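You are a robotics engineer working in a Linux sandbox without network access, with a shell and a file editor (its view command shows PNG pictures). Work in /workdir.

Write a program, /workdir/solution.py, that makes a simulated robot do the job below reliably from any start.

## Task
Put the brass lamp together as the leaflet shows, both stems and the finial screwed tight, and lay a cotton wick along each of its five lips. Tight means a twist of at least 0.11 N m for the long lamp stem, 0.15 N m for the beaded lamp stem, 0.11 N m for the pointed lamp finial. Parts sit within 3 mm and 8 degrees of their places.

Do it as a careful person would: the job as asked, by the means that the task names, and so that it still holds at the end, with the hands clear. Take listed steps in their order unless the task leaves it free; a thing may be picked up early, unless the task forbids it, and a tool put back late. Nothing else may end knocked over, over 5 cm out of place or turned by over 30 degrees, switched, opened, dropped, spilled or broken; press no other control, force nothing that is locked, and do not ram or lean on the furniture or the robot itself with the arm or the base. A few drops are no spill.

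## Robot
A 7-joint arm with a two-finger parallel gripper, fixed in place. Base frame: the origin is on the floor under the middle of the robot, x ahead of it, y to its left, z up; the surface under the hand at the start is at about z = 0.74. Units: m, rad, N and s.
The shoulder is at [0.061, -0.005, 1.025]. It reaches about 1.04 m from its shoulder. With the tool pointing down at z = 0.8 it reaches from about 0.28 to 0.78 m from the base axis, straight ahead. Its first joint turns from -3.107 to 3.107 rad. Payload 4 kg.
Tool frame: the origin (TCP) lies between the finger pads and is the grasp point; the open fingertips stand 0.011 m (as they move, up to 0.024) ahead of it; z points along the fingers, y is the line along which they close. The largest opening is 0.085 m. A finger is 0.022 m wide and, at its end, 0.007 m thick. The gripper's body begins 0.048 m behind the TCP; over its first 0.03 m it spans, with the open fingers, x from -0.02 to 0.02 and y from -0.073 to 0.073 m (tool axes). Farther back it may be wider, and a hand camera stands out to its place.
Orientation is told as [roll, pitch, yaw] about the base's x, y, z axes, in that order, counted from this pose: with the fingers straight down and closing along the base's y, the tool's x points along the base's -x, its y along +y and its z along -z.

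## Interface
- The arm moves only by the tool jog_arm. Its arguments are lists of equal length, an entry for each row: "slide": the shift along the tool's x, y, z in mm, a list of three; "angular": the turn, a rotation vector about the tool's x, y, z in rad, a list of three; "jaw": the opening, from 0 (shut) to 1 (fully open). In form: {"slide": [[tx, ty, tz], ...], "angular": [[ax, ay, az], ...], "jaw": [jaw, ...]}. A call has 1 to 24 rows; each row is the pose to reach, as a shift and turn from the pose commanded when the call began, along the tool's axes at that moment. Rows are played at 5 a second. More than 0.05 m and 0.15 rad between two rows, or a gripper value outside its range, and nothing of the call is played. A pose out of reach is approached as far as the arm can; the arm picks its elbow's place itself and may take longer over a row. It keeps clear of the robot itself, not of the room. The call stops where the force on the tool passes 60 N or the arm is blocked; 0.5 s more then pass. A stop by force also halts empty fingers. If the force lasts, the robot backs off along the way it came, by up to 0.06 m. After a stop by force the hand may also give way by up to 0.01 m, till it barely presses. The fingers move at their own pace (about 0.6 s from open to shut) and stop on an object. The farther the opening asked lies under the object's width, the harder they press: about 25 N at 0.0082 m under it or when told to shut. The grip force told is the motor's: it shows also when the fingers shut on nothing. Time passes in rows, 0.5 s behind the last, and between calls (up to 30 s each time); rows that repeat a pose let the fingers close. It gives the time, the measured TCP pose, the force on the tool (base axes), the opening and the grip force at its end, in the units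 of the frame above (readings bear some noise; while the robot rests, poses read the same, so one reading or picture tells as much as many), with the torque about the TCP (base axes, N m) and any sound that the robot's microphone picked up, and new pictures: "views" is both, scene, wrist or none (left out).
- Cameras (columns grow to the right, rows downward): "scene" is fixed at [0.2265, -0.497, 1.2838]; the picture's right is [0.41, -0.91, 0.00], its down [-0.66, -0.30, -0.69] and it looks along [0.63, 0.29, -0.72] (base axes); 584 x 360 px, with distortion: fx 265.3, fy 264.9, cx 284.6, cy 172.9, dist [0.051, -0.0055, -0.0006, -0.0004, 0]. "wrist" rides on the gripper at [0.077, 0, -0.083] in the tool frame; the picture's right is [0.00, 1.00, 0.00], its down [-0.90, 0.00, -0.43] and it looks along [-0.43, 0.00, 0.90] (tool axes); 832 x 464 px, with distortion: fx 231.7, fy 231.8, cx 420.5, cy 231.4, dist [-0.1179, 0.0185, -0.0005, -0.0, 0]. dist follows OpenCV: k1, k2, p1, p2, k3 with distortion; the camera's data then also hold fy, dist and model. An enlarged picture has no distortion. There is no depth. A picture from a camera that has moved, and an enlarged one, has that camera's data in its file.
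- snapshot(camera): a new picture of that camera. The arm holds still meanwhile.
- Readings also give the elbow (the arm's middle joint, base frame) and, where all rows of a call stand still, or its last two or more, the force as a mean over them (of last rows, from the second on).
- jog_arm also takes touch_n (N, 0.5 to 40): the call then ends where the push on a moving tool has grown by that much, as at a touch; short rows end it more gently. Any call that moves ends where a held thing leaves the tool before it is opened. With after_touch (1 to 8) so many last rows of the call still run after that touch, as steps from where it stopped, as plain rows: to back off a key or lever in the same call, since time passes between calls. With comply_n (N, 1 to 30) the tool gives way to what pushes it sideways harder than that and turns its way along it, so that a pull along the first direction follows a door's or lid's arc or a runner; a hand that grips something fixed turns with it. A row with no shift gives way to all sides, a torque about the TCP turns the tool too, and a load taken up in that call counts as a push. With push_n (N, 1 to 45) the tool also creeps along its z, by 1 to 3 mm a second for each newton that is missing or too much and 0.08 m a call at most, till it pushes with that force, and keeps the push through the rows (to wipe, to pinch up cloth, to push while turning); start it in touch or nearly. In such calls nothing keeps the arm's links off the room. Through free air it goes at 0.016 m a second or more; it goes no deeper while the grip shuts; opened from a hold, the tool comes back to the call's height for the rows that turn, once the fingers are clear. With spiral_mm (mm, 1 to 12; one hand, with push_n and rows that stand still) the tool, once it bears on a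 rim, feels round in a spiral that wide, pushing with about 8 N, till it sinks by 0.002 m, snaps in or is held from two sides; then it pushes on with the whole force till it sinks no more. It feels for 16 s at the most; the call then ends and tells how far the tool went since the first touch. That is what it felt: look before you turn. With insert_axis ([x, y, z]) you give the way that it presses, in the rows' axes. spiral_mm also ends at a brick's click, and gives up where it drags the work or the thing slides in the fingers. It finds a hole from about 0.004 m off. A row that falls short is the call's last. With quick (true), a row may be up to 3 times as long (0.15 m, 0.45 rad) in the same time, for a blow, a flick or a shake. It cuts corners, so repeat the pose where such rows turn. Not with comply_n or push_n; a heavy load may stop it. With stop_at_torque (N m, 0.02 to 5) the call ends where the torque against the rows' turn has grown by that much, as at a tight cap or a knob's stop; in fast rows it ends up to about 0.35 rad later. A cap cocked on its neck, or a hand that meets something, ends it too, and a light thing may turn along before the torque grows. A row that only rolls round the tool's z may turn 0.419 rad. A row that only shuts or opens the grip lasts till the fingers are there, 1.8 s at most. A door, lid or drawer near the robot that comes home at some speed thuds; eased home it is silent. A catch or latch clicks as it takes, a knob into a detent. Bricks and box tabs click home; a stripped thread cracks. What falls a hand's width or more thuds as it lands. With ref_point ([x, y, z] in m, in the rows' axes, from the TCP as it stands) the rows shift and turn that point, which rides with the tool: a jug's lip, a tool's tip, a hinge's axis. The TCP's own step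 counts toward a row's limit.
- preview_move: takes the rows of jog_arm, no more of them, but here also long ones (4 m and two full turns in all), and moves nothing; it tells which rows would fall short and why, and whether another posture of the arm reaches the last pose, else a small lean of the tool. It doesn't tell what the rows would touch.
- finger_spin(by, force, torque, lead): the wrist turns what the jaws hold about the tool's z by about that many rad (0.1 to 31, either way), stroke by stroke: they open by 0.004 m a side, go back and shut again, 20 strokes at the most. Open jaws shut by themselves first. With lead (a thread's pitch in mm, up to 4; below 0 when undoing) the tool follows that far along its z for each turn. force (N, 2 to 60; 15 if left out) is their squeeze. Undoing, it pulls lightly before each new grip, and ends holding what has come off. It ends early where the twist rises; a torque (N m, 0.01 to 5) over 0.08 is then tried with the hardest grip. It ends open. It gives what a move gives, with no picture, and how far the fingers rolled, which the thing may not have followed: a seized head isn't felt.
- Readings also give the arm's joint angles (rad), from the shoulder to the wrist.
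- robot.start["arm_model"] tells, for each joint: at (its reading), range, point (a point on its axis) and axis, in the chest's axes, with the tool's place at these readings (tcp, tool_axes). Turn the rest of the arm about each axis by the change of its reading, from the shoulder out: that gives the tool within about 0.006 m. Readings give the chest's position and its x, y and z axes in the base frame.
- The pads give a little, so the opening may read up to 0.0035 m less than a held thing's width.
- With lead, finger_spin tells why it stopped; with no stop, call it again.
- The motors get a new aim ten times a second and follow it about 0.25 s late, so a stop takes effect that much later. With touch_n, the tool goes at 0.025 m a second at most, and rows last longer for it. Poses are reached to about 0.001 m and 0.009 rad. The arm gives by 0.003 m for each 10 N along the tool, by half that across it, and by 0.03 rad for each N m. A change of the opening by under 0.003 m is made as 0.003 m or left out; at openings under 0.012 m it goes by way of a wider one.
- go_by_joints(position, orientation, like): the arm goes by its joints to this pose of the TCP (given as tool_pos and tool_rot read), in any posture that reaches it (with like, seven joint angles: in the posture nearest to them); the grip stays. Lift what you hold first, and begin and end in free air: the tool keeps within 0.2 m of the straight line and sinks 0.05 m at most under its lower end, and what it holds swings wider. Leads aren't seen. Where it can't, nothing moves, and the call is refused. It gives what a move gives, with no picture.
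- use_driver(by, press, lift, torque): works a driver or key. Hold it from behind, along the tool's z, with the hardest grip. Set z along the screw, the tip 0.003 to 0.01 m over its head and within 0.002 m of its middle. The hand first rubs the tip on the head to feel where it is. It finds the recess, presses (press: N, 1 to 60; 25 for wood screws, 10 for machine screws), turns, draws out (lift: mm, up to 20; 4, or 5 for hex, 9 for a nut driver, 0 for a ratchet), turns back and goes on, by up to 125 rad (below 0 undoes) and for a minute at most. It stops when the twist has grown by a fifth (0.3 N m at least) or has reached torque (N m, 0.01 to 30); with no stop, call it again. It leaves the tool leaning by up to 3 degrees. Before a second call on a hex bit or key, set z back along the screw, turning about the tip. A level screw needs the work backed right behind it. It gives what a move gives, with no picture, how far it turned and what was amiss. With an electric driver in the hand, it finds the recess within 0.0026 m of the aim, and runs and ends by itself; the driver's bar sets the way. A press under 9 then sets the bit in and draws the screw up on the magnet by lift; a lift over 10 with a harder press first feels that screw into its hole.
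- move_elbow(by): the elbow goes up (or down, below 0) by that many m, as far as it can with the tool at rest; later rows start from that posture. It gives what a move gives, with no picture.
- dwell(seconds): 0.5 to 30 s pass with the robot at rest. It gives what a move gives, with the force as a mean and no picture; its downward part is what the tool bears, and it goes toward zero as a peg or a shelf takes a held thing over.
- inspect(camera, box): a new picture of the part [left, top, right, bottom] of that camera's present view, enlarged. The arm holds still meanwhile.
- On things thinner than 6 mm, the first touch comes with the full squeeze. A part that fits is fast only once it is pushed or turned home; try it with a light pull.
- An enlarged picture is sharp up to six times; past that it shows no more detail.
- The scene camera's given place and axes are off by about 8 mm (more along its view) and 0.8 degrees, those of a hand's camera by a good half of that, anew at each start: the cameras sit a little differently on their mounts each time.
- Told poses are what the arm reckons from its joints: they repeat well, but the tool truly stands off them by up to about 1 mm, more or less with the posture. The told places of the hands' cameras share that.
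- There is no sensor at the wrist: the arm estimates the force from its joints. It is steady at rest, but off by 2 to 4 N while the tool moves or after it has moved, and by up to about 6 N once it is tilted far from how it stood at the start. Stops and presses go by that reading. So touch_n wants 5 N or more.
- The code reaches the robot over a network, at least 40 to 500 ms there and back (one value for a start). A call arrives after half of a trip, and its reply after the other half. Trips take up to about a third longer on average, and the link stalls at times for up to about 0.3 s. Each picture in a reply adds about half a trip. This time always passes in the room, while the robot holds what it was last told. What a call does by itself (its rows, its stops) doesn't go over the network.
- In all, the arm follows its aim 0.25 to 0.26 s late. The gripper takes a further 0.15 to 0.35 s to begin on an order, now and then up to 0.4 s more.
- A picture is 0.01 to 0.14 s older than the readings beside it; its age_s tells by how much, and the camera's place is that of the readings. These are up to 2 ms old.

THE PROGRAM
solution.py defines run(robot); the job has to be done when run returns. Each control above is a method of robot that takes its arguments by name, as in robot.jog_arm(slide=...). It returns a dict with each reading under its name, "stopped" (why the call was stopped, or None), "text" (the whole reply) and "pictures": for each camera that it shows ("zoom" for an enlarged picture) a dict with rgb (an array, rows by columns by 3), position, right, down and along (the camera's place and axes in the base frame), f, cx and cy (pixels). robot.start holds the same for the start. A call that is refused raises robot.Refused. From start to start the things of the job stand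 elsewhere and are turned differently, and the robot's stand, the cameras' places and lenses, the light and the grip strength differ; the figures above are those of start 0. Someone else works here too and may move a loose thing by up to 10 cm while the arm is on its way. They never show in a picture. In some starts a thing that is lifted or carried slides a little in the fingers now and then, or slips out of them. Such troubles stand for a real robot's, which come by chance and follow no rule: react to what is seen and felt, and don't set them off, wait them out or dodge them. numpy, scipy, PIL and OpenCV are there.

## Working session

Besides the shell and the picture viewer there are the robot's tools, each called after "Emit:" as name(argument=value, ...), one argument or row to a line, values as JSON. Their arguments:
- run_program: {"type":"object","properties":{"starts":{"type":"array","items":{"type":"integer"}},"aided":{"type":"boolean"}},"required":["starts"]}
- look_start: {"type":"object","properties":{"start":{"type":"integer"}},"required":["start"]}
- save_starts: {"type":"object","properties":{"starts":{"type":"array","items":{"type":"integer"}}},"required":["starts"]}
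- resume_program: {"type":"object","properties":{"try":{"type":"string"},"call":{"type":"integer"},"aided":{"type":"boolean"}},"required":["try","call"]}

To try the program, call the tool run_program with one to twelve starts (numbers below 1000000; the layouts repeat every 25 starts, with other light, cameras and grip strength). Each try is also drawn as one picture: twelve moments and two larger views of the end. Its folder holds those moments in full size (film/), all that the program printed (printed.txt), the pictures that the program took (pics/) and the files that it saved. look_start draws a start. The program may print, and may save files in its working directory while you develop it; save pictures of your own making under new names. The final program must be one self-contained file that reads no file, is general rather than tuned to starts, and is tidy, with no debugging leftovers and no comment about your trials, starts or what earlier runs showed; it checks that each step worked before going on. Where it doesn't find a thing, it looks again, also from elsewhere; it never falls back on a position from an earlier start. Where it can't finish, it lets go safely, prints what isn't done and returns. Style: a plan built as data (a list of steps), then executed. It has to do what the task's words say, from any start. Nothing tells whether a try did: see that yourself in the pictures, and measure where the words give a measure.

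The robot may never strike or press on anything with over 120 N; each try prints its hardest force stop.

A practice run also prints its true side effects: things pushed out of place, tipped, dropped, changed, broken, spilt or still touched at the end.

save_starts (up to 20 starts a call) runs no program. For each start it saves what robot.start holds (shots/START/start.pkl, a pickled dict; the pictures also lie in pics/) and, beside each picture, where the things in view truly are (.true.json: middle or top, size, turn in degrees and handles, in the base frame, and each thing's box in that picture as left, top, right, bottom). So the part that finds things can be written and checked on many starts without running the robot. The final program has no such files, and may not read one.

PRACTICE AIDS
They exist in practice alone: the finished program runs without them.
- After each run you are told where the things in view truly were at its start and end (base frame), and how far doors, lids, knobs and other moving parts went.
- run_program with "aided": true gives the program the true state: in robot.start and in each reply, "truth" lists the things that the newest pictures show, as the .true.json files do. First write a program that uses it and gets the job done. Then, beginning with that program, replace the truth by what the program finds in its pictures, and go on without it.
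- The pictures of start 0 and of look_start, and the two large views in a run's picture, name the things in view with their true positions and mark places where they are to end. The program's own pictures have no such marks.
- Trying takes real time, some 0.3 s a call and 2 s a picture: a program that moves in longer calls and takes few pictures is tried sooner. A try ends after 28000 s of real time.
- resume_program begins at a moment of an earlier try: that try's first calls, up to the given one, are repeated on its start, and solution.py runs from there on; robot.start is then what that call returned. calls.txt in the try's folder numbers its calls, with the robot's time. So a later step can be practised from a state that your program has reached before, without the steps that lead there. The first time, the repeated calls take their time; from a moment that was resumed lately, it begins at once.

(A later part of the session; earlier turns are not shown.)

```bash
cd /workdir; sed -n 1,420p dev/p3_job.py
```

```text
# ---------------------------------------------------------------- the job

# Heights: of the part's seat over the table, of the thread it runs down, and, over its own underside, of the
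# place where the pads press it and of the lowest place that the fingertips may reach.
Part = namedtuple('Part', 'shape seat thread pinch tips width')
PARTS = {
    'long stem': Part(LONG_STEM, seat=42 * MM, thread=3.7 * MM, pinch=50 * MM, tips=32 * MM, width=30 * MM),
    'ring': Part(RING, seat=110 * MM, thread=0, pinch=8 * MM, tips=2.2 * MM, width=56 * MM),
    'beaded stem': Part(BEADED_STEM, seat=126 * MM, thread=3.7 * MM, pinch=52 * MM, tips=39 * MM, width=28 * MM),
    'dish': Part(DISH, seat=182 * MM, thread=0, pinch=13 * MM, tips=6.5 * MM, width=23 * MM),
    'bowl': Part(BOWL, seat=200 * MM, thread=0, pinch=21 * MM, tips=15 * MM, width=23 * MM),
    'finial': Part(FINIAL, seat=226 * MM, thread=7 * MM, pinch=26 * MM, tips=14 * MM, width=27 * MM),
}
THREAD_PITCH = 1.25 * MM
RACK_HEIGHT = 21 * MM
LIP_SLOPE = 0.17
LIP_MIDDLE = np.array([39.3, 0, 12.3]) * MM
LIP_TIP = np.array([59, 0, 16]) * MM - LIP_MIDDLE
LEAFLET_LEAN = 0.33
SLANT = 0.6
FREE_AIR = [0.42, 0.0, TABLE + 0.42]
YAWS = np.arange(36) * np.pi / 18

# The opening of the fingers by their skew against a wick. Only a grip without skew can lay it in a lip; UNSUITED is
# the cost of a grip that only serves to move it.
WICK_OPENINGS = {0: 16 * MM, 0.6: 30 * MM, -0.6: 30 * MM, np.pi / 2: 58 * MM}
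UNSUITED = 4.0

# Where the hand looks over the table from: x, y and the turn of the wrist.
STATIONS = [(0.58, 0.0, 0.0), (0.56, -0.25, 0.0), (0.56, 0.25, 0.0), (0.40, 0.0, 0.0),
            (0.55, -0.1, 1.4), (0.55, 0.1, -1.4), (0.38, -0.3, 0.7), (0.38, 0.3, -0.7)]

# Where it looks at the foot from to calibrate its camera: offset from the foot, turn of the wrist and lean.
PLUMB = (0.0, 0.0, 0.0)
CALIBRATION_LOOKS = [((0, 0.1, 0.23), 2.0, PLUMB), ((0, -0.1, 0.23), 2.0, PLUMB), ((0, 0, 0.16), 2.0, PLUMB),
                     ((0, 0, 0.16), 0.7, PLUMB), ((0, 0, 0.16), -0.7, PLUMB), ((0, 0, 0.16), -2.0, PLUMB),
                     ((0, 0.06, 0.17), -1.6, (-0.35, 0, 0)), ((0, -0.06, 0.17), -1.6, (0.35, 0, 0)),
                     ((-0.06, 0, 0.17), -1.6, (0, -0.35, 0)), ((0, -0.05, 0.16), -1.6, PLUMB)]


def hand_spheres(opening):
    """Middles (tool frame) and radii of spheres that cover the fingers, the boxes beside them and the wrist."""
    side, tip = opening / 2 / MM, finger_reach(opening) / MM
    half = [(0, side + 3, tip - 7, 7), (0, side + 5, 0, 13), (0, side + 10, -20, 18), (0, side + 16, -40, 22),
            (0, 48, -65, 26), (50, 28, -148, 30), (25, 15, -170, 44)]
    boxes = [(84, 0, -97, 27), (55, 0, -112, 21), (50, 0, -148, 28), (-40, 0, -93, 28), (-40, 0, -110, 28)]
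    wrist = [(0, 0, -z, min(35 + z / 11, 58)) for z in range(100, 320, 30)]
    spheres = np.array(half + [(x, -y, z, r) for x, y, z, r in half] + boxes + wrist) * MM
    return spheres[:, :3], spheres[:, 3]


def box_round(shape, pose, margin):
    """Points that take in the shape at the pose, with a margin."""
    points = pose.apply(np.vstack(shape.patches))
    return np.vstack([points + margin * heading(k * np.pi / 2) for k in range(4)])


def upright(position, yaw=0.0):
    return Pose(position, turn(yaw * UP))


def grip(part, pose, yaw, pitch):
    """The hand that takes the part at that yaw about its axis, with the fingers pitched against the axis."""
    R = turn_onto(UP, pose.axis) @ turn(yaw * UP) @ FINGERS_DOWN @ turn([0, pitch, 0])
    if pose.tilt < LYING:
        pinch, up, room = pose.apply(part.pinch * UP), pose.axis, part.pinch - part.tips
    else:
        pinch, up, room = pose.apply(part.shape.middle), UP, 9 * MM
    bite = (room - 11 * MM * abs(up @ R[:, 0])) / -(up @ R[:, 2])
    return Pose(pinch + R[:, 2] * (bite - finger_reach(part.width)), R)


def pointing(pose):
    """The heading of a lying thing's axis."""
    return np.arctan2(pose.axis[1], pose.axis[0])


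def amiss(lies):
    """How far a wick, at that pose in its lip's frame, is off its place: 1 is as far as it may be."""
    return max(np.linalg.norm(lies.apply(WICK.middle)) / (3 * MM), np.arccos(min(lies.axis[0], 1)) / np.radians(8))


class Job:
    """The steps of the job, with what is known: where things are, what the hand holds and how it holds it."""

    def __init__(self, robot):
        self.robot, self.arm = robot, Arm(robot)
        self.shapes = {'lamp': Stack([(FOOT, Pose([0, 0, 0]))]), **{name: part.shape for name, part in PARTS.items()}}
        self.shapes.update({f'wick {k + 1}': WICK for k in range(5)})
        self.places, self.laid, self.tried, self.nudges = {}, {}, [], []
        self.stations = deque(STATIONS)
        self.table, self.back = TABLE, 0.0
        self.held = self.hold = self.first_hold = self.home = None

    # ---- getting about

    def obstacles(self, *but):
        """Points on all the things whose places are known, but for those named."""
        clouds = [pose.apply(np.vstack(self.shapes[name].patches))
                  for name, pose in self.places.items() if name not in but]
        return np.vstack(clouds + [[[0, 0, 0]]])

    def judge(self, opening, *but):
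        """A cost for hand poses: it grows near things, the table, the leaflet, the arm's limits and earlier grips."""
        arm, things = self.arm, cKDTree(self.obstacles(*but))
        middles, radii = hand_spheres(opening)

        def cost(hand):
            spheres, wrist = hand.apply(middles), arm.wrist_angle(hand)
            height = spheres[:, 2] - self.table
            to_leaflet = self.back + LEAFLET_LEAN * height - spheres[:, 0]
            to_table = np.where(radii > 20 * MM, height + 15 * MM, 1.0)
            room = np.min(np.minimum.reduce([things.query(spheres)[0], to_leaflet, to_table]) - radii)
            alike = np.array([hand.R[:, 1] @ old.R[:, 1]
                              for old in self.tried if np.linalg.norm(hand.p - old.p) < 0.03])
            return (100 * max(0.025 - room, 0) + arm.strain(hand) + np.sum(alike ** 4 + 0.3 * alike)
                    + 0.1 * abs(wrist) + 0.05 * abs(wrist - arm.reply['joint angles'][6]))

        return cost

    def gauge(self, opening):
        """A measure for a way through poses: the least room between the lamp and the hand, its load or the forearm."""
        def section(points):
            return np.stack([np.linalg.norm(points[..., :2], axis=-1), points[..., 2]], axis=-1)

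        foot, profile = self.place_of('lamp').p, cKDTree(section(np.vstack(self.shapes['lamp'].patches)))
        middles, radii = hand_spheres(opening)
        load = self.hold.apply(np.vstack(self.shapes[self.held].patches))[::23] if self.held else np.empty((0, 3))
        along = np.linspace(0.04, FOREARM, 8)
        middles, radii = np.vstack([middles, load]), np.r_[radii, [3 * MM] * len(load), [52 * MM] * len(along)]

        def spheres(hand):
            return np.vstack([hand.apply(middles), hand.apply(WRIST) - np.outer(along, self.arm.forearm(hand)[0])])

        def room(*poses):
            stages = [spheres(hand) - foot for hand in poses]
            track = np.vstack([np.linspace(start, end, 2 + int(np.abs(end - start).max() / (5 * MM)))
                               for start, end in zip(stages, stages[1:])])
            return np.min(profile.query(section(track))[0] - radii)

        return room

    def way_up(self, hand, level, opening):
        """The poses that lead from this one up to the level: straight, or first out from under the lamp's bowl."""
        def way(lift, shift):
            out = hand.shifted(lift * UP + shift)
            return [hand.shifted(lift * UP), out, self.arm.drawn_in(out.shifted(UP * max(level - out.p[2], 0)))]

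        straight = way(0, 0)[-1:]
        if ('lamp' not in self.places or hand.p[2] > self.table + PARTS['bowl'].seat
                or np.linalg.norm(flat(hand.p - self.places['lamp'].p)) < 30 * MM):
            return straight
        room, cost = self.gauge(opening), self.judge(opening)
        if room(hand, *straight) > min(room(hand, hand) - 1 * MM, 15 * MM):
            return straight

        def risk(poses):
            lifted, out, _ = poses
            near = max(15 * MM - room(hand, lifted, out), 0) + max(20 * MM - room(*poses[1:]), 0)
            return (300 * near + max(cost(out), cost(out.shifted((lifted.p - out.p) / 2)))
                    + 5 * np.linalg.norm(out.p - lifted.p) - 10 * lifted.p[2])

        return min((way(lift, size * heading(yaw))
                    for lift in (0, 0.02, 0.04) for size in (0.04, 0.08, 0.12, 0.16) for yaw in YAWS[::3]), key=risk)

    def need_room(self, opening, *poses):
        if self.gauge(opening)(*poses) < 0:
            raise Trouble('the lamp is in the way')

    def hang(self, hand):
        """How far the gripper and its load reach down under the TCP."""
        middles, radii = hand_spheres(self.arm.opening)
        load = self.hold.apply(np.vstack(self.shapes[self.held].patches)) if self.held else middles
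        return max(np.max(radii - middles @ hand.R[2]), np.max(-load @ hand.R[2]))

    def travel(self, goal, opening=None):
        """Up, across over everything on the way, and down to the goal."""
        arm, width = self.arm, opening or self.arm.width
        points, way = self.obstacles(), flat(goal.p - arm.hand.p)
        nearest = arm.hand.p + np.clip((points - arm.hand.p) @ way / (way @ way + 1e-9), 0, 1)[:, None] * way
        near = np.linalg.norm((points - nearest)[:, :2], axis=1) < 0.15
        unseen = max(0.112, 0 if 'lamp' in self.places else self.shapes['lamp'].height)
        level = np.max(points[near, 2], initial=self.table + unseen) + 0.02 + max(self.hang(arm.hand), self.hang(goal))
        poses = self.way_up(arm.hand, level, max(arm.width, width)) + self.way_up(goal, level, width)[::-1]
        if len(poses) > 2:
            arm.go(*poses, goal, opening=opening, pace=0.015)
        elif np.linalg.norm(way) < 10 * MM and np.linalg.norm(turn_vector(goal.R @ arm.hand.R.T)) < 0.2:
            arm.go(goal, opening=opening)
        else:
            arm.go(*poses, goal, opening=opening)

    # ---- finding things

    def survey(self, *wanted, enough=all):
        """Looks over the table, from one station after another, until the wanted things are found."""
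        arm = self.arm
        for x, y, swing in list(self.stations):
            station = hand_pose([x, y, self.table], arm.bearing([x, y, 0]) + np.pi + swing)
            height = max(0.35, self.shapes['lamp'].height + self.hang(station) + 0.025)
            self.travel(arm.drawn_in(station.shifted(height * UP)), None if self.held else FULL_OPENING)
            wide = arm.look()
            for colour in {self.shapes[name].colour for name in wanted}:
                for points in self.patches(wide, colour):
                    self.identify(wide, points, colour)
            if enough(name in self.places for name in wanted):
                return
        raise Trouble('not found: ' + ', '.join(name for name in wanted if name not in self.places))

    def patches(self, wide, colour):
        """The patches of that colour on the table; a stray wick may also lie in the bowl."""
        yield from blobs(wide, colour, self.table + 15 * MM)
        if colour == 'cotton':
            bowl = self.place_of('lamp').apply((PARTS['bowl'].seat + 15 * MM) * UP)
            yield from (points for points in blobs(wide, colour, bowl[2])
                        if np.linalg.norm(points.mean(0) - bowl) < BOWL.radius)

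    def identify(self, wide, points, colour):
        """Takes a closer look at a patch of colour that is not accounted for, and notes what lies there."""
        missing = {shape: name for name, shape in self.shapes.items()
                   if shape.colour == colour and name not in self.places and name != self.held}.values()
        known = [(self.shapes[name], pose) for name, pose in self.places.items() if self.shapes[name].colour == colour]
        if (not missing or not 0.3 < np.linalg.norm(points.mean(0)[:2]) < 0.95
                or screened(points, wide.camera.p, known + self.screens()).mean() > 0.6):
            return
        view = self.arm.zoom(np.vstack([points + 20 * MM * heading(k * np.pi / 2) for k in range(4)]))
        ranked = [(score, name, pose) for name in missing for score, pose in guesses(view, self.shapes[name], points)]
        ranked.sort(key=lambda guess: -guess[0])
        fits = [(name, locate(view, self.shapes[name], pose, 4 * MM, self.screens()))
                for score, name, pose in ranked[:4] if score > max(0.45, ranked[0][0] - 0.2)]
        for name, found in sorted(fits, key=lambda entry: (0.35 - entry[1].quality) * entry[1].count):
            shape = self.shapes[name]
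            middle = found.pose.apply(shape.middle)
            flatten = np.eye(3) - 0.85 * np.outer(*[unit(middle - view.camera.p)] * 2)
            apart = all(np.linalg.norm(flatten @ (pose.apply(other.middle) - middle))
                        > 0.7 * (other.radius + shape.radius) + 4 * MM for other, pose in known)
            if believed(view, shape, found) and apart and name not in self.places:
                self.places[name] = raised_to(self.table, view, shape, found.pose)
                self.back = max(self.back, middle[0] + shape.radius + 15 * MM)

    def screens(self):
        """The held thing, as a screen before the camera."""
        return [(self.shapes[self.held], self.arm.hand @ self.hold)] if self.held else []

    def place_of(self, name):
        """The thing's pose; if that is not known, it is looked for."""
        if name not in self.places:
            self.survey(name)
        return self.places[name]

    def sight(self, name, reach=15 * MM):
        """Measures anew where the thing is, from where the hand stands; forgets it if it is no longer there."""
        shape, pose = self.shapes[name], self.places.pop(name)
        view = self.arm.zoom(box_round(shape, pose, reach))
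        found = locate(view, shape, pose, reach)
        if found.quality < SURE and not believed(view, shape, found):
            self.stations.rotate(-1)
            raise Trouble(f'the {name} is not where it was')
        self.places[name] = found.pose
        return view

    def measure(self, name, hand, rise, opening):
        """Comes down to the given rise over the grip, and fixes the thing's place from two pictures on the way."""
        arm, shape = self.arm, self.shapes[name]
        high, cost, room = hand().shifted(rise + 30 * MM * UP), self.judge(opening), self.gauge(opening)
        points = box_round(shape, self.places[name], 4 * MM)
        asides = [arm.drawn_in(high.shifted(flat(high.R @ [back, side, 0]) * MM))
                  for side in (50, -50) for back in (0, -30, 30)]

        def worth(aside):
            way, shown = aside.p - high.p, arm.framing(aside, opening).shows(points).mean()
            return (5 * shown + 80 * min(abs(way @ high.R[:, 1]), 40 * MM) - 20 * np.linalg.norm(way) - cost(aside)
                    - 300 * max(15 * MM - room(aside, high), 0))

        aside, level = max(asides, key=worth), self.table + self.shapes['lamp'].height + 40 * MM
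        self.tried.append(hand())
        self.need_room(opening, aside, *self.way_up(aside, level, opening))
        self.travel(aside, opening)
        far = self.sight(name, 25 * MM)
        first, way = self.places[name], [arm.drawn_in(hand().shifted(rise + 30 * MM * UP)), hand().shifted(rise)]
        self.need_room(opening, arm.hand, *way)
        arm.go(*way)
        near = self.sight(name, 10 * MM)
        starts = triangulated(shape, near, self.places[name], far, first) + [self.places[name]]
        found = best_of(fit([near, far], shape, start, [4 * MM] * 3 + [0.1, 0.1, 0.2], 2 * MM) for start in starts)
        if found.quality < FAIR or np.linalg.norm(found.pose.apply(shape.middle) - first.apply(shape.middle)) > 20 * MM:
            raise Trouble(f'the {name} has moved')
        self.places[name] = levelled([near, far], shape, found).pose
        self.need_room(opening, arm.hand, hand().shifted(rise), hand())

    def look_around(self):
        """Finds the foot and the six parts that go on it."""
        self.arm.untangle(FREE_AIR)
        self.survey('lamp', *PARTS)

    def calibrate_camera(self):
        """Finds how the hand camera sits on its mount, from pictures of the foot taken all round it."""
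        arm, views = self.arm, []
        for offset, wrist, lean in CALIBRATION_LOOKS:
            position = self.place_of('lamp').p + offset
            self.travel(arm.drawn_in(hand_pose(position, arm.bearing(position) + np.pi + wrist, lean)))
            view = self.sight('lamp')
            views.append((view, self.places['lamp']))
        pose = Pose(np.median([own.p for _, own in views], axis=0))
        for _ in range(3):
            arm.mount, pose = calibrate(views, FOOT, pose, arm.mount)
            for view, _ in views:
                view.camera = view.told @ arm.mount
            views = [(view, fit([view], FOOT, pose, [4 * MM] * 3 + [0.003, 0.003, 0]).pose) for view, _ in views]
        if max(np.linalg.norm(flat(own.p - pose.p)) for _, own in views) > 1 * MM:
            arm.mount = Pose([0, 0, 0])
            raise Trouble('the pictures of the foot do not agree')
        self.places['lamp'], self.table = pose, pose.p[2]

    # ---- taking, holding and letting go

    def close_on(self, name, least, most):
        """Shuts the fingers on the thing, which has to stop them between these openings, and lifts it a little."""
        arm, opening = self.arm, self.arm.opening
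        arm.jaws(0)
        if not least <= arm.width <= most:
            arm.jaws(opening)
            raise Trouble(f'the fingers did not close on the {name}')
        self.held, self.home = name, self.places.pop(name)
        self.hold = self.first_hold = arm.hand.inverse() @ self.home
        arm.go(arm.hand.shifted(UP * 30 * MM), pace=0.01)

    def reach_round(self, name, hand, rise):
        """Brings the open fingers down round the part."""
        arm = self.arm
        arm.settle(hand.shifted(rise))
        if not arm.feel_to(hand, force=8, pace=5 * MM):
            self.tried.append(hand)
            raise Trouble(f'the fingers met something on their way to the {name}')
        arm.settle(hand)

    def pick(self, name, choices):
        """Takes the part with the best of the (yaw, pitch) choices; a lying part's yaws count from its heading."""
        arm, part = self.arm, PARTS[name]
        opening, lying = part.width + 13 * MM, self.places[name].tilt > LYING
        cost, room = self.judge(opening, name), self.gauge(opening)

        def hand(yaw, pitch):
            return grip(part, self.places[name], yaw + lying * pointing(self.places[name]), pitch)

        def rise(*choice):
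            if lying:
                return -55 * MM * hand(*choice).axis
            return self.places[name].axis * (part.shape.height - part.tips + 16 * MM)

        def awkwardness(choice):
            pose = hand(*choice)
            over = pose.shifted(rise(*choice))
            near = max(10 * MM - room(pose, over, over.shifted(30 * MM * UP)), 0)
            return cost(pose) + arm.strain(over) + 300 * near + 2 * np.arccos(-pose.axis[2])

        choice = min(choices, key=awkwardness)
        self.measure(name, lambda: hand(*choice), rise(*choice), opening)
        self.reach_round(name, hand(*choice), rise(*choice))
        self.close_on(name, part.width - 4 * MM, part.width + 4 * MM)
        self.check_hold()

    def spot_for(self, pose, cost_there=lambda there: 0):
        """The pose, turned and brought to a free spot before the lamp where the held thing is best put down."""
        shape, lamp = self.shapes[self.held], self.place_of('lamp').p
        cost, things = self.judge(self.arm.width + 13 * MM), cKDTree(self.obstacles()[:, :2])

        def resting(x, y, yaw):
            turned = upright([0, 0, 0], yaw) @ pose
            lowest = turned.apply(np.vstack(shape.patches))[:, 2].min()
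            return turned.shifted([x, lamp[1] + y, self.table - lowest] - flat(turned.apply(shape.middle)))

        def awkwardness(there):
            crowding = max(0.1 - things.query(there.apply(shape.middle)[:2])[0], 0)
            return cost(there @ self.hold.inverse()) + 50 * crowding + cost_there(there)

        return min(itertools.starmap(resting, itertools.product((0.39, 0.43), (-0.1, 0, 0.1), YAWS)), key=awkwardness)

    def stand_up(self, name):
        """Sets a fallen part on its base before the lamp; if need be it is first laid there to suit the arm."""
        part = PARTS[name]
        cost = self.judge(part.width + 13 * MM, name)

        def slanted(pose):
            return cost(grip(part, pose, pointing(pose), -SLANT))

        if slanted(self.places[name]) > 1.5:
            self.pick(name, [(yaw, side * np.pi / 2 + lean)
                             for yaw, side in ((0, -1), (np.pi, 1)) for lean in np.arange(-4, 5) * 0.1])
            self.set_down(self.spot_for(self.home, slanted))
        self.pick(name, [(0, -SLANT)])
        self.set_down(self.spot_for(Pose([0, 0, 0])))

    def take(self, name):
        """Finds the part and takes it from above; one that has fallen over is stood up first."""
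        if self.place_of(name).tilt > LYING:
            self.stand_up(name)
        self.pick(name, itertools.product(YAWS, np.arange(-8, 9) * 0.05))

    def check_hold(self):
        """Measures how the held part sits in the fingers."""
        arm, part = self.arm, PARTS[self.held]
        shape, pose, pinch = part.shape, arm.hand @ self.hold, part.pinch * UP
        view = arm.zoom(np.vstack([box_round(shape, pose.shifted(-drop * UP), 8 * MM) for drop in (0, 15 * MM)]))
        across, swivel = arm.hand.R[:, 0], pose.axis if shape.period else arm.hand.R[:, 1]
        slides = sorted(itertools.product(range(13), (0, -1, 1), range(-3, 4)), key=np.linalg.norm)
        starts = (nudged(pose, np.r_[3 * MM * (aside * across - drop * UP), 0.08 * swing * swivel], pinch)
                  for drop, aside, swing in slides)
        spread = [4 * MM, 0.5 * MM, 4 * MM, 0.03, 0.1, 0.1]
        fits = (fit([view], shape, start, spread, axes=arm.hand.R) for start in starts)
        found = best_of(itertools.islice(fits, 14))
        if found.quality < 0.6:
            found = best_of(itertools.chain([found], fits))
        if found.quality < FAIR:
            raise Trouble(f'the {self.held} is not seen in the fingers')
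        self.hold = arm.hand.inverse() @ found.pose
        if np.linalg.norm(self.hold.apply(pinch) - self.first_hold.apply(pinch)) > 5 * MM:
            raise Trouble(f'the {self.held} has slid in the fingers')
```

```bash
cd /workdir; sed -n 420,800p dev/p3_job.py
```

```text
    def let_go(self, gap):
        """Opens the fingers by the gap and draws them up clear of what they held."""
        arm, name = self.arm, self.held
        self.places[name], self.held = arm.hand @ self.hold, None
        arm.jaws(min(arm.width + gap, FULL_OPENING))
        top = self.places[name].apply(np.vstack(self.shapes[name].patches))[:, 2].max()
        arm.go(arm.drawn_in(arm.hand.shifted(UP * (top + 35 * MM - arm.hand.p[2]))), pace=0.012)

    def set_down(self, pose):
        """Lowers the held thing to the pose until it touches, and lets go."""
        hand = pose @ self.hold.inverse()
        self.travel(hand.shifted(35 * MM * UP))
        self.arm.feel_to(hand, beyond=3 * MM)
        self.let_go(12 * MM)

    def recover(self, keep):
        """Brings the hand into free air. What it holds is put back, unless it may be kept and is well held."""
        arm = self.arm
        if self.held:
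            arm.jaws(0)
            if arm.width < 2 * MM:
                self.held = None
            elif not (keep and self.held in PARTS and self.home.tilt < LYING and attempt(self, Job.check_hold) is None):
                return self.set_down(self.home)
        rise = np.clip(self.table + 0.35 - arm.hand.p[2], 0, 60 * MM)
        arm.move(*self.way_up(arm.hand, arm.hand.p[2] + rise, arm.width), pace=0.012)
        arm.untangle(FREE_AIR)

    # ---- building

    def sight_lamp(self, *screens, lips_show=True):
        """Measures anew where the top of the lamp stands; forgets the lamp if it is no longer there.

        The bowl's turn is measured only where the fingers leave its lips in sight."""
        lamp, pose = self.shapes['lamp'], self.places.pop('lamp')
        view = self.arm.zoom(np.vstack([box_round(*thing, 5 * MM) for thing in ((lamp, pose), *screens)]))
        top = min(lamp.height, PARTS['finial'].seat) * UP

        def fitted(start, lean=0.002):
            spread = [3 * MM, 3 * MM, 0.3 * MM, lean, lean, 0.1 * lips_show]
            return fit([view], lamp, start, spread, 2 * MM, [*screens, *self.screens()], top)

        found = fitted(pose)
        if lamp.period and lips_show and found.quality < 0.68:
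            swings = sorted(np.arange(-0.57, 0.6, 0.06), key=abs)
            turned = best_of((fitted(pose @ upright([0, 0, 0], swing)) for swing in swings), 0.68)
            found = turned if turned.quality > found.quality + 0.03 else found
        if found.quality < DOUBTFUL:
            found = best_of([found, fitted(found.pose, lean=0.01)])
        if found.quality < 0.38:
            raise Trouble('the lamp is not where it was')
        base = flat(found.pose.apply(top)) + self.table * UP
        self.places['lamp'] = upright(base, found.pose.yaw if lamp.period else 0)
        return view

    def put_on(self, name):
        """Lowers the held part over the stud until it rests on its seat or on the start of its thread."""
        arm, part, stud = self.arm, PARTS[name], self.shapes['lamp'].height

        def hand_for(yaw, height):
            return upright(self.places['lamp'].p + height * UP, yaw) @ self.hold.inverse()

        def aside(yaw):
            hand = hand_for(yaw, stud + 25 * MM)
            return arm.drawn_in(hand.shifted(-75 * MM * unit(flat(hand.R[:, 0]))))

        lip = arm.bearing(self.place_of('lamp').p)
        cost = self.judge(arm.width, 'lamp')
        yaw = min(lip + np.arange(5) * BOWL.period if part.shape.period else YAWS,
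                  key=lambda yaw: cost(hand_for(yaw, stud + 25 * MM)) + cost(hand_for(yaw, part.seat)))
        self.travel(aside(yaw))
        self.check_hold()
        self.sight_lamp()
        arm.go(hand_for(yaw, stud + 25 * MM), hand_for(yaw, stud + 10 * MM), pace=0.02)
        self.check_hold()
        arm.settle(hand_for(yaw, stud + 5 * MM), self.hold.p)
        arm.feel_to(hand_for(yaw, part.seat + part.thread), beyond=5 * MM, pace=1.5 * MM)
        self.check_hold()
        off = (arm.hand @ self.hold).p - self.places['lamp'].p - (part.seat + part.thread) * UP
        if abs(off[2]) > 2.5 * MM or np.linalg.norm(flat(off)) > 1.8 * MM:
            raise Trouble(f'the {name} does not go onto the stud')
        self.let_go(12 * MM)

    def on_stud(self, name):
        """Looks at the lamp aslant; gives the part's pose on it, over its seat, or None if it is not there."""
        arm, part, lamp = self.arm, PARTS[name], self.place_of('lamp')
        seat = lamp.p + part.seat * UP
        expected = self.places.pop(name, Pose(seat))
        level = self.table + max(self.shapes['lamp'].height, part.seat + part.shape.height) + 40 * MM
        hands = [hand_pose(flat(lamp.p) + level * UP - 40 * MM * heading(yaw), yaw) for yaw in YAWS]
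        self.travel(arm.drawn_in(min(hands, key=self.judge(FULL_OPENING))), FULL_OPENING)
        view = self.sight_lamp((part.shape, expected))
        seat = self.places['lamp'].p + part.seat * UP
        swings = sorted(np.arange(-0.6, 0.62, 0.08), key=abs) if part.shape.period else [0]
        starts = [upright(seat + rise * UP, expected.yaw + swing) for swing in swings for rise in (0, 3.5 * MM, 7 * MM)]

        def fits(play, lean):
            return (fit([view], part.shape, start, [play, play, 5 * MM, lean, lean, 0.1]) for start in starts)

        found = best_of(fits(0.4 * MM, 0.01))
        if found.quality < DOUBTFUL:
            found = best_of(itertools.chain([found], fits(1.2 * MM, 0.03)))
        return found.pose.shifted(-seat) if found.quality > FAIR else None

    def tighten(self, name, gap, twist_needed):
        """Spins the part down the gap to its seat, until it takes well over the twist that is needed."""
        arm, part = self.arm, PARTS[name]
        pose = self.places[name] = Pose(self.places['lamp'].p + UP * (part.seat + gap))
        opening, rise = part.width + 13 * MM, UP * (part.shape.height - part.tips + 10 * MM)
        hand = min((grip(part, pose, yaw, 0) for yaw in YAWS), key=self.judge(opening, name, 'lamp'))
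        self.travel(arm.drawn_in(hand.shifted(rise)), opening)
        self.reach_round(name, hand, rise)
        spare, tight = -2 * np.pi * gap / THREAD_PITCH, False
        while not tight and spare < 30:
            torque = twist_needed + (0.16 if spare < 8 else 0.08)
            reply = arm.note(self.robot.finger_spin(by=24, force=15, torque=torque, lead=THREAD_PITCH / MM))
            arm.aim, arm.opening = arm.hand, arm.width
            spare += max(reply['fingers rolled'], 2)
            tight = 'rose to the torque' in (reply['stopped'] or '')
        arm.go(arm.drawn_in(arm.hand.shifted(rise)), pace=0.012)
        if not tight:
            raise Trouble(f'the {name} does not come tight')

    def fit_part(self, name, twist_needed=0.0):
        """Puts the part on the lamp, unless it is on the stud already, and screws it tight if it has a thread."""
        part = PARTS[name]
        sits = None if self.held or self.away(name) else self.on_stud(name)
        if sits is None:
            if not self.held:
                self.take(name)
            self.put_on(name)
            sits = self.on_stud(name)
        if sits is not None and part.thread:
            self.tighten(name, np.clip(sits.p[2], 0, part.thread), twist_needed)
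            sits = self.on_stud(name)
        if sits is None or abs(sits.p[2]) > 2.2 * MM or sits.tilt > 0.08:
            raise Trouble(f'the {name} is not seen on its seat')
        member = self.shapes.pop(name), upright(part.seat * UP, sits.yaw - self.places['lamp'].yaw)
        self.shapes['lamp'] = Stack(self.shapes['lamp'].members + [member])

    def away(self, name):
        """Whether the thing is known to be somewhere else than on the lamp."""
        return name in self.places and np.linalg.norm(flat(self.places[name].p - self.place_of('lamp').p)) > 20 * MM

    # ---- wicks

    def wicks(self):
        """The names of the wicks that are not yet laid."""
        return [name for name, shape in self.shapes.items() if shape is WICK and name not in self.laid.values()]

    def wick_grip(self, name, end, pitch, roll, skew):
        """The hand that pinches the wick, its camera toward that end; a fingertip corner dips between the rails."""
        pose = self.places[name]
        along, middle = turn(skew * UP) @ pose.axis * end, pose.apply(WICK.middle)
        across = unit(np.cross(along, UP))
        on_rails = abs(middle[2] - self.table - RACK_HEIGHT) < 3 * MM and abs(along[2]) < 0.1
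        corner = np.array([1 + 6.5 * np.cos(skew), 0, 2.5 + on_rails * min(17 * pitch, 3)]) * MM
        frame = Pose(middle, np.c_[along, across, np.cross(along, across)] @ turn([roll, 0, 0]))
        return frame @ Pose(corner, turn([0, -pitch, 0])) @ Pose([-11 * MM, 0, -finger_reach(5 * MM)])

    def lip(self, number):
        """The frame of a lip's wick: its middle, with x outward along it. Lip 0 points away from the robot."""
        bowl = self.place_of('lamp') @ next(pose for shape, pose in self.shapes['lamp'].members if shape is BOWL)
        farthest = self.arm.bearing(bowl.p) + wrap(bowl.yaw - self.arm.bearing(bowl.p), BOWL.period)
        return upright(bowl.p, farthest + BOWL.period * number) @ Pose(LIP_MIDDLE, turn([0, -LIP_SLOPE, 0]))

    def over_lip(self, number, hold):
        """The hand that holds the wick in line with the lip, its fingertips just clear of the bowl's rim."""
        lip, along = self.lip(number), hold.axis * np.sign(hold.axis[0])
        R = lip.R @ np.diag([1, -1, -1]) @ turn_onto(along, np.array([1.0, 0, 0]))
        hand = Pose(lip.apply([1.2 * MM, 0, 0]) - R @ hold.apply(WICK.middle), R)
        tip = hand.apply([11 * MM, 0, finger_reach(5 * MM)])
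        return hand.shifted(UP * (self.table + PARTS['bowl'].seat + 19 * MM - tip[2]))

    def ease_down(self, hand, point=(0, 0, 0)):
        """Comes down the last few millimetres to the pose, and stops short where the fingertips touch."""
        arm = self.arm
        arm.settle(hand.shifted(7 * MM * UP), point)
        if arm.feel(-7 * MM * UP, 6, pace=1.5 * MM):
            arm.move(arm.hand.shifted(0.5 * MM * UP))

    def pinch_wick(self, number):
        """Takes a loose wick with the best grip for which there is room; tells whether that grip suits the lip."""
        arm = self.arm
        if not any(name in self.places for name in self.wicks()):
            self.survey(*self.wicks(), enough=any)
        loose = [name for name in self.wicks() if name in self.places]
        judge, gauges = self.judge(16 * MM, *loose), {skew: self.gauge(width) for skew, width in WICK_OPENINGS.items()}

        def misfit(name, end, pitch, roll, skew):
            hold = self.wick_grip(name, end, pitch, roll, skew).inverse() @ self.places[name]
            laying = self.over_lip(number, hold).shifted(20 * MM * UP)
            return min(arm.strain(laying) + abs(pitch - LIP_SLOPE) + 20 * abs(skew), UNSUITED)

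        def cost(choice):
            name, _, _, roll, skew = choice
            hand, room = self.wick_grip(*choice), gauges[skew]
            low, high = hand.shifted(28 * MM * UP), hand.shifted(58 * MM * UP)
            if room(hand, high) < 0.5 * MM or arm.overreach(low) > 5:
                return np.inf
            return (judge(hand) + 100 * max(30 * MM - room(low, high), 0) + misfit(*choice) + 4 * abs(roll)
                    + 0.3 * abs(skew) - 10 * np.linalg.norm(flat(self.places[name].p)))

        leans = [(roll, 0) for roll in np.arange(-4, 5) * 0.04] + [(0, skew) for skew in WICK_OPENINGS if skew]
        choices = itertools.product(loose, (1, -1), np.arange(0.1, 0.56, 0.07), leans)
        choice = min(((*choice, *lean) for *choice, lean in choices), key=cost)
        if cost(choice) == np.inf:
            self.places = {name: pose for name, pose in self.places.items() if name not in loose}
            self.stations.rotate(-1)
            raise Trouble('the fingers cannot get at the wick')
        name, end, pitch, roll, skew = choice
        outward, suits = self.places[name].axis * end, misfit(*choice) < UNSUITED

        def hand():
            return self.wick_grip(name, np.sign(self.places[name].axis @ outward), pitch, roll, skew)

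        self.measure(name, hand, 28 * MM * UP, WICK_OPENINGS[skew])
        if not arm.feel_to(hand().shifted(7 * MM * UP), pace=5 * MM):
            raise Trouble('something is in the way to the wick')
        self.ease_down(hand())
        self.close_on(name, 3 * MM, 8 * MM if suits else WICK.height + 3 * MM)
        return suits

    def take_wick(self, number):
        """Takes a loose wick for the lip; one that lies awkwardly is first moved to a free spot."""
        if not self.pinch_wick(number):
            name = self.held
            self.set_down(self.spot_for(self.home))
            del self.places[name]
            if not self.pinch_wick(number):
                raise Trouble('no grip on the wick suits the lip')
        centred = turn_onto(self.hold.axis, unit(self.hold.axis * [1, 0, 1])) @ self.hold.R
        self.hold = Pose(self.hold.apply(WICK.middle) * [1, 0, 1] - centred @ WICK.middle, centred)

    def check_wick_hold(self):
        """Measures, against the bowl, how far along the held wick sits in the fingers."""
        arm, pose = self.arm, self.arm.hand @ self.hold
        view = arm.zoom(box_round(WICK, pose, 10 * MM))
        starts = (pose.shifted(slide * pose.axis) for slide in (0, 5 * MM, -5 * MM))
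        spread = [4 * MM, 0.5 * MM, 0.3 * MM, 0, 0.02, 0.02]
        found = best_of((fit([view], WICK, start, spread, 3 * MM, axes=arm.hand.R) for start in starts), FAIR)
        if found.quality > FAIR:
            self.hold = self.hold.shifted(self.hold.axis * ((found.pose.p - pose.p) @ pose.axis))

    def put_in_lip(self, number):
        """Brings the held wick in from the side, clear of the finial, and lets it go just over the lip."""
        arm, hand, name = self.arm, self.over_lip(number, self.hold), self.held
        outward = unit(flat(self.lip(number).R[:, 0]))
        aside = min((side * 50 * MM * np.cross(UP, outward) for side in (1, -1)),
                    key=lambda shift: arm.stretch(hand.shifted(shift)))
        self.travel(arm.drawn_in(hand.shifted(aside + 85 * MM * UP)))
        self.sight_lamp()
        hand = self.over_lip(number, self.hold)
        near = hand.shifted(6 * MM * outward + 18 * MM * UP)
        arm.go(arm.drawn_in(near.shifted(aside + 10 * MM * UP)), near, hand.shifted(7 * MM * UP), pace=0.02)
        self.sight_lamp(lips_show=False)
        self.check_wick_hold()
        self.ease_down(self.over_lip(number, self.hold), self.hold.apply(WICK.middle))
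        self.let_go(6.5 * MM)
        del self.places[name]
        arm.go(near, opening=0.06)

    def in_lip(self, number):
        """Looks at the lip; gives the pose of the wick that lies along it, in the lip's frame, or None."""
        arm, lip = self.arm, self.lip(number)
        self.travel(arm.drawn_in(hand_pose(lip.p + 115 * MM * UP, lip.yaw + np.pi)), 0.06)
        self.sight_lamp()
        lip = self.lip(number)
        pose = lip @ Pose([-WICK.height / 2, 0, 0], turn([0, np.pi / 2, 0]))
        view = arm.zoom(box_round(WICK, pose, 15 * MM))
        starts = (overlap(view, WICK, nudged(pose, np.r_[0, 0, 0, swing * UP], WICK.middle), 10 * MM)[1]
                  for swing in (0, 0.12, -0.12))
        spread = [4 * MM, 4 * MM, 0.5 * MM, 0, 0.02, 0.1]
        found = best_of(fit([view], WICK, start, spread, axes=lip.R) for start in starts)
        return lip.inverse() @ found.pose if believed(view, WICK, found) else None

    def push_end(self, number, opening, start, goal):
        """Moves the fingertips' inner edge from start to goal (level frame at the lip), just over the lip's tip."""
        arm, lip = self.arm, self.lip(number)
        outward = np.cross(heading(arm.bearing(lip.p)), UP)

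        def hand(place, lean):
            edge = hand_pose(upright(lip.p, lip.yaw).apply([*place, LIP_TIP[2]]), lip.yaw + np.pi, lean * outward)
            return edge @ Pose([11 * MM, 0, -finger_reach(opening)])

        lean = min(np.arange(20) * 0.02, key=lambda lean: lean + arm.strain(hand(start, lean).shifted(30 * MM * UP)))
        start, goal = hand(start, lean), hand(goal, lean)
        arm.go(start.shifted(30 * MM * UP), pace=0.02)
        arm.go(start.shifted(10 * MM * UP), opening=opening, pace=0.01)
        self.ease_down(start)
        arm.feel(flat(goal.p - arm.hand.p), 6, pace=1 * MM)
        back = start.p - goal.p
        arm.go(arm.hand.shifted(0.3 * back), arm.hand.shifted(0.5 * back + 20 * MM * UP), pace=0.005)

    def nudge_wick(self, number, lies):
        """Pushes the wick's outer end inward or to the lip's middle, whichever helps more; tells whether it did."""
        x, y, z = lies.apply(WICK.height * UP)
        flush = WICK.height / 2 + 0.3 * MM
        pushed_in = lies.shifted([min(flush - x, 0), 0, 0])
        centred = Pose(lies.p - [0.8 * MM, 0, 0], turn_onto(lies.axis, unit([x, 0, z] - lies.p)) @ lies.R)
        if min(amiss(pushed_in), amiss(centred)) > amiss(lies) - 0.1:
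            return False
        self.nudges.append(number)
        if amiss(pushed_in) < amiss(centred):
            self.push_end(number, 0, (x + 3 * MM, y), (flush, y))
        else:
            x = max(x - 6 * MM, LIP_TIP[0])
            self.push_end(number, 12 * MM, (x, y), (x, -3.5 * MM * np.sign(y)))
        return True

    def lay_wick(self, number):
        """Lays a wick along the lip, unless one lies there already; gives its pose in the lip's frame."""
        self.places.pop(self.laid.pop(number, None), None)
        lies = None if all(name in self.places for name in self.wicks()) else self.in_lip(number)
        if lies is None:
            self.take_wick(number)
            self.put_in_lip(number)
            lies = self.in_lip(number)
        while lies and amiss(lies) > 0.75 and self.nudges.count(number) < 4 and self.nudge_wick(number, lies):
            lies = self.in_lip(number)
        if lies is None:
            raise Trouble('the wick is not seen in the lip')
        self.laid[number] = next(name for name in self.wicks() if name not in self.places)
        self.places[self.laid[number]] = self.lip(number) @ lies
        return lies

    def look_over(self):
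        """Sees once more that every wick lies in its place, and takes the hand away."""
        off = sum(amiss(self.lay_wick(number)) > 1 for number in range(5))
        self.travel(hand_pose([0.4, self.places['lamp'].p[1], self.table + 0.36], np.pi))
        if off:
            raise Trouble(f'{off} of the wicks lie off their places')


PLAN = [
    ('find the parts', Job.look_around, ()),
    ('calibrate the camera', Job.calibrate_camera, ()),
    ('screw the long stem onto the foot', Job.fit_part, ('long stem', 0.11)),
    ('slide the ring on', Job.fit_part, ('ring',)),
    ('screw the beaded stem on', Job.fit_part, ('beaded stem', 0.15)),
    ('slide the dish on', Job.fit_part, ('dish',)),
    ('slide the bowl on', Job.fit_part, ('bowl',)),
    ('screw the finial on', Job.fit_part, ('finial', 0.11)),
    *((f'lay a wick along lip {k + 1}', Job.lay_wick, (lip,)) for k, lip in enumerate((2, 3, 1, 4, 0))),
    ('see that every wick lies in its place', Job.look_over, ()),
]
ATTEMPTS = 10


def attempt(job, step, *arguments):
    """Runs the step; gives what went wrong, or None."""
    try:
        step(job, *arguments)
    except (Trouble, job.robot.Refused, LookupError, ValueError, cv2.error) as trouble:
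        return trouble
    return None


def run(robot):
    """Works through the plan, and backs off to try again where a step fails."""
    job = Job(robot)
    for k, (text, step, arguments) in enumerate(PLAN):
        for left in reversed(range(ATTEMPTS)):
            trouble = attempt(job, step, *arguments)
            if trouble is None:
                break
            print(f'{text}: {trouble}')
            for _ in range(3):
                if attempt(job, Job.recover, left % 2 == 1) is None:
                    break
        else:
            print('Not done: ' + '; '.join(text for text, _, _ in PLAN[k:]))
            return
```

```bash
cd /workdir; cat dev/sv.py; echo ------; cat /tmp/tr.py; echo ------; cat dev/fall.py; echo -----; cat dev/strayset.py; echo ----; cat dev/build.py
```

```text
import sys, pickle, glob, numpy as np, cv2
sys.path.insert(0, '/workdir/dev'); import build; V = build.module(); MM, UP = V.MM, V.UP
def view(d):
    R = d['cam'][1]; v = V.View(dict(position=d['cam'][0], right=R[:, 0], down=R[:, 1], along=R[:, 2], f=d['focal'][0], fy=d['focal'][1], cx=d['centre'][0], cy=d['centre'][1], rgb=d['rgb']), V.Pose(*d['hand']), d['width'], d['grey']); v.distance = d['distance']; return v
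DATA = [e for f in sorted(glob.glob('/workdir/runs/066_start*/stray.pkl')) for e in pickle.load(open(f, 'rb'))]
def draw(v, pose, im=None):
    im = v.rgb.copy() if im is None else im; p, px, n = V.outline(v, V.WICK, pose)
    for q in px: cv2.circle(im, (int(q[0] * 16), int(q[1] * 16)), 20, (255, 0, 255), -1, cv2.LINE_AA, 4)
    return im
def crop(v, pose, im, s=300):
    c = v.project(pose.apply(V.WICK.middle)); h = 0.036 * v.scale(pose.p); k = s / 2 / h
    return cv2.warpAffine(im, np.array([[-k, 0, s / 2 + k * c[0]], [0, -k, s / 2 + k * c[1]]]), (s, s), flags=cv2.INTER_AREA)
if __name__ == '__main__':
    print(len(DATA)); ims = []
    for i in range(0, len(DATA), 4)[:18]:
        d = DATA[i]['near']; v = view(d); p = V.Pose(*d['pose'])
        like = cv2.cvtColor((v.likeness('cotton') * 255).astype(np.uint8), cv2.COLOR_GRAY2RGB)
        ims.append(np.vstack([crop(v, p, v.rgb, 200), crop(v, p, draw(v, p, like), 200)]))
    cv2.imwrite('/tmp/a.png', np.vstack([np.hstack(ims[:9]), np.hstack(ims[9:18])])[:, :, ::-1])
------
import sys, time; sys.path.insert(0,'/workdir/dev')
from sv import *
from scipy.ndimage import gaussian_filter1d, uniform_filter1d
def truth(d, e):
    t = min(d['truth'], key=lambda t: np.linalg.norm(np.array(t['centre']) - e['true']['centre'])) if d['truth'] else e['true']
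    R = V.turn_onto(UP, V.heading(np.radians(t['yaw']))); return V.Pose(np.array([*t['centre'][:2], 0.7426]) - R @ V.WICK.middle, R)
def coh(v, pose, P, hand, phis=(-1.0, -0.5, 0, 0.5, 1.0), R=2.2e-3):
    s = np.arange(0, 47.01, 0.5) * MM; mid = pose.apply(V.WICK.middle); side = V.unit(np.cross(pose.axis, v.camera.p - mid)); front = np.cross(side, pose.axis); phi = np.array(phis)[:, None]
    pts = pose.apply(s[:, None] * UP) + R * (np.cos(phi) * front + np.sin(phi) * side)[:, None]
    sh = np.log(cv2.remap(v.colours, v.project(pts).astype(np.float32), None, cv2.INTER_LINEAR).sum(2) + 20); sh -= gaussian_filter1d(sh, 5)
    c = (sh * np.exp(2j * np.pi * s / P + 1j * hand * phi)).mean()
    return 2 * abs(c) ** 2 / (sh.var() + 1e-4), abs(c)
if __name__ == '__main__':
    VS = [(view(e[k]), truth(e[k], e)) for e in DATA for k in ('near', 'far')]
    for hand in (-4, -3, -2, -1, 0, 1, 2, 3, 4):
        print(hand, [round(np.mean([coh(v, p, P * MM, hand)[0] for v, p in VS]), 2) for P in np.arange(5.8, 6.8, 0.1)])
------
_SPOTS = [(0.132, 0, 0), (0.075, 90, 90), (0.095, -30, 0), (0.07, 180, 90), (0.10, -140, 0), (0.09, 20, 70), (0.11, 180, 0), (0.085, -90, 45), (0.125, 0, 90), (0.07, -50, 90), (0.10, 130, -30), (0.05, 120, 90), (0.10, 0, 20), (0.06, -100, 0)]
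_FIRST, _LAST_ = 0, 7
def _bowl_wicks(job):
    job.travel(hand_pose([0.5, job.places['lamp'].p[1], job.table + 0.4], np.pi)); r = job.robot.snapshot(camera='wrist')
    return [(t['name'][-4:], np.round(np.array(t['centre']) * 1000).astype(int).tolist()) for t in r['truth'] if (t['name'] == 'cotton wick' and 0.9 < t['centre'][2] < 1) or t['name'] in ('lamp foot', 'star oil bowl')]
def _fall(job, k):
    arm = job.arm
    if not job.wicks(): return
    if not job.held: job.take_wick(0)
    name, lamp = job.held, job.places['lamp'].p; r, a, h = _SPOTS[k]; a, h = np.radians([a, h])
    others = {n: 10 + i for i, n in enumerate(job.wicks()) if n != name}
    spot = flat(lamp) + r * heading(a); cost, g = job.judge(0.012), job.gauge(0.012)
    def at(z, turn_, lean, d):
        p = hand_pose([0, 0, 0], a + h + turn_, lean * np.cross(UP, heading(a + d)))
        return p.shifted(spot + (job.table + z) * UP - (p @ job.hold).apply(WICK.middle))
    poses = [at(*c) for c in itertools.product((0.025, 0.045), (0, np.pi), (0, 0.2, 0.4, 0.6), (0, 0.8, -0.8, 1.57, -1.57))]
    goal = min(poses, key=lambda p: cost(p) + 300 * max(0.012 - g(p, p.shifted(0.02 * UP)), 0) + 0.3 * np.arccos(-p.axis[2]) + 10 * p.p[2])
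    _log('DROP', k, (goal.p - lamp) * 1000, 'room %.0f' % (1000 * g(goal, goal)))
    job.travel(goal); arm.jaws(12 * MM); job.held = None; job.robot.dwell(seconds=1)
    for n, i in others.items(): job.laid[i] = n
    job.recover(False); res = 'FAIL'
    for n in range(6):
        t = attempt(job, Job.take_wick, 0)
        if t is None: res = f'ok{n}'; break
        _log('   retry', t); job.recover(False)
        if 'cannot get' in str(t) and n > 1: break
    _log('RESULT', k, res, _bowl_wicks(job))
    for n, i in others.items(): del job.laid[i]
    if res == 'FAIL': job.laid[30 + k] = name
_ms0 = Job.measure
def _ms(self, name, hand, rise, opening):
    y, l = yaw_and_lean(hand()); _log('GRIP', (self.places[name].apply(self.shapes[name].middle) - self.places['lamp'].p) * 1000, 'heading %.0f' % np.degrees(pointing(self.places[name])), 'yaw %.0f' % np.degrees(y), 'lean', l, 'opening %.0f' % (opening * 1000))
    _ms0(self, name, hand, rise, opening)
Job.measure = _ms
PLAN = [(f'd{k}', _step(20 + k, f'd{k}', _fall), (k,)) for k in range(_FIRST, _LAST_)]
ATTEMPTS = 2
-----
_rng = np.random.default_rng(int(_time.time() * 1000) % 100000); _DATA = []
def _grab(job, pose, reach, tag):
    v = job.arm.zoom(box_round(WICK, pose, reach)); W = [t for t in _TRUTH['all'] if t['name'] == 'cotton wick']
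    return dict(tag=tag, rgb=v.rgb, cam=(v.camera.p, v.camera.R), focal=v.focal, centre=v.centre, hand=(v.hand.p, v.hand.R), width=v.width, grey=job.arm.grey, distance=v.distance, truth=W, pose=(pose.p, pose.R), table=job.table, lamp=job.places['lamp'].p)
def _stray(job, k):
    arm, lamp = job.arm, job.places['lamp'].p
    if not any(n in job.places for n in job.wicks()): job.survey(*job.wicks(), enough=any)
    loose = [n for n in job.wicks() if n in job.places]; name = min(loose, key=lambda n: job.places[n].p[0]); judge = job.judge(0.016, *loose)
    end = min((1, -1), key=lambda e: judge(job.wick_grip(name, e, 0.17, 0, 0))); out = job.places[name].axis * end
    hand = lambda: job.wick_grip(name, np.sign(job.places[name].axis @ out), 0.17, 0, 0)
    job.measure(name, hand, 28 * MM * UP, 0.016); job.ease_down(hand()); job.close_on(name, 0.003, 0.008)
    r, a = [(0.075, 3.14), (0.10, 0.0), (0.17, 2.6), (0.19, -2.7), (0.085, -1.3)][k]; a += _rng.uniform(-0.2, 0.2)
    h = a + (np.pi / 2 if k in (0, 4) else _rng.uniform(0, np.pi)); spot = flat(lamp) + r * heading(a) + (job.table + 0.055) * UP
    job.travel(min((hand_pose(spot, h + t) for t in (0, np.pi)), key=arm.strain)); arm.jaws(0.012); job.held = None; job.laid[k] = name
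    job.robot.dwell(seconds=1.5); arm.go(arm.hand.shifted(0.06 * UP), opening=0.06); r = job.robot.snapshot(camera='wrist')
    t = min((t for t in r['truth'] if t['name'] == 'cotton wick'), key=lambda t: np.linalg.norm(np.array(t['centre'])[:2] - spot[:2])); _log('STRAY', t)
    R = turn_onto(UP, heading(np.radians(t['yaw']))); pose = job.places[name] = Pose(np.array(t['centre']) + [0, 0, 0.0006] - R @ WICK.middle, R)
    judge = job.judge(0.03, name)
    C = [(e, p, 0, s) for e in (1, -1) for p in (0.17, 0.35, 0.52) for s in (0, 0, 0.6, -0.6, np.pi / 2)]; _rng.shuffle(C); n = 0
    for c in C:
        g = job.wick_grip(name, *c); o = WICK_OPENINGS[min(WICK_OPENINGS, key=lambda s: abs(s - c[3]))]
        near = g.shifted(0.028 * UP); aside = g.shifted(0.058 * UP + flat(g.R @ [0, _rng.choice([-0.05, 0.05]), 0])); room = job.gauge(o)
        if max(judge(near), judge(aside)) > 2.6 or arm.overreach(aside) or room(aside, near) < 0.004: continue
        job.travel(aside, o); far = _grab(job, pose, 0.025, 'far'); arm.go(g.shifted(0.058 * UP), near); _DATA.append(dict(far=far, near=_grab(job, pose, 0.01, 'near'), choice=c, k=k, true=t)); n += 1
        if n == 5: break
    _pickle.dump(_DATA, open('stray.pkl', 'wb'))
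PLAN = PLAN[:2] + [(f's{k}', _step(20 + k, f's{k}', _stray), (k,)) for k in range(5)]
ATTEMPTS = 2
----
import sys, os
D='/workdir/dev/'
def source(names): return ''.join(open(D+n+'.py').read() for n in names if os.path.exists(D+n+'.py'))
CORE=['p1_vision','p1b_parts','p2_arm','p3_job']
def module():
    import types
    open('/tmp/core.py','w').write(source(CORE)); m=types.ModuleType('V'); exec(compile(source(CORE),'/tmp/core.py','exec'),m.__dict__); return m
if __name__=='__main__':
    open('/workdir/solution.py','w').write(source(CORE+sys.argv[1:])); compile(open('/workdir/solution.py').read(),'s','exec')
```

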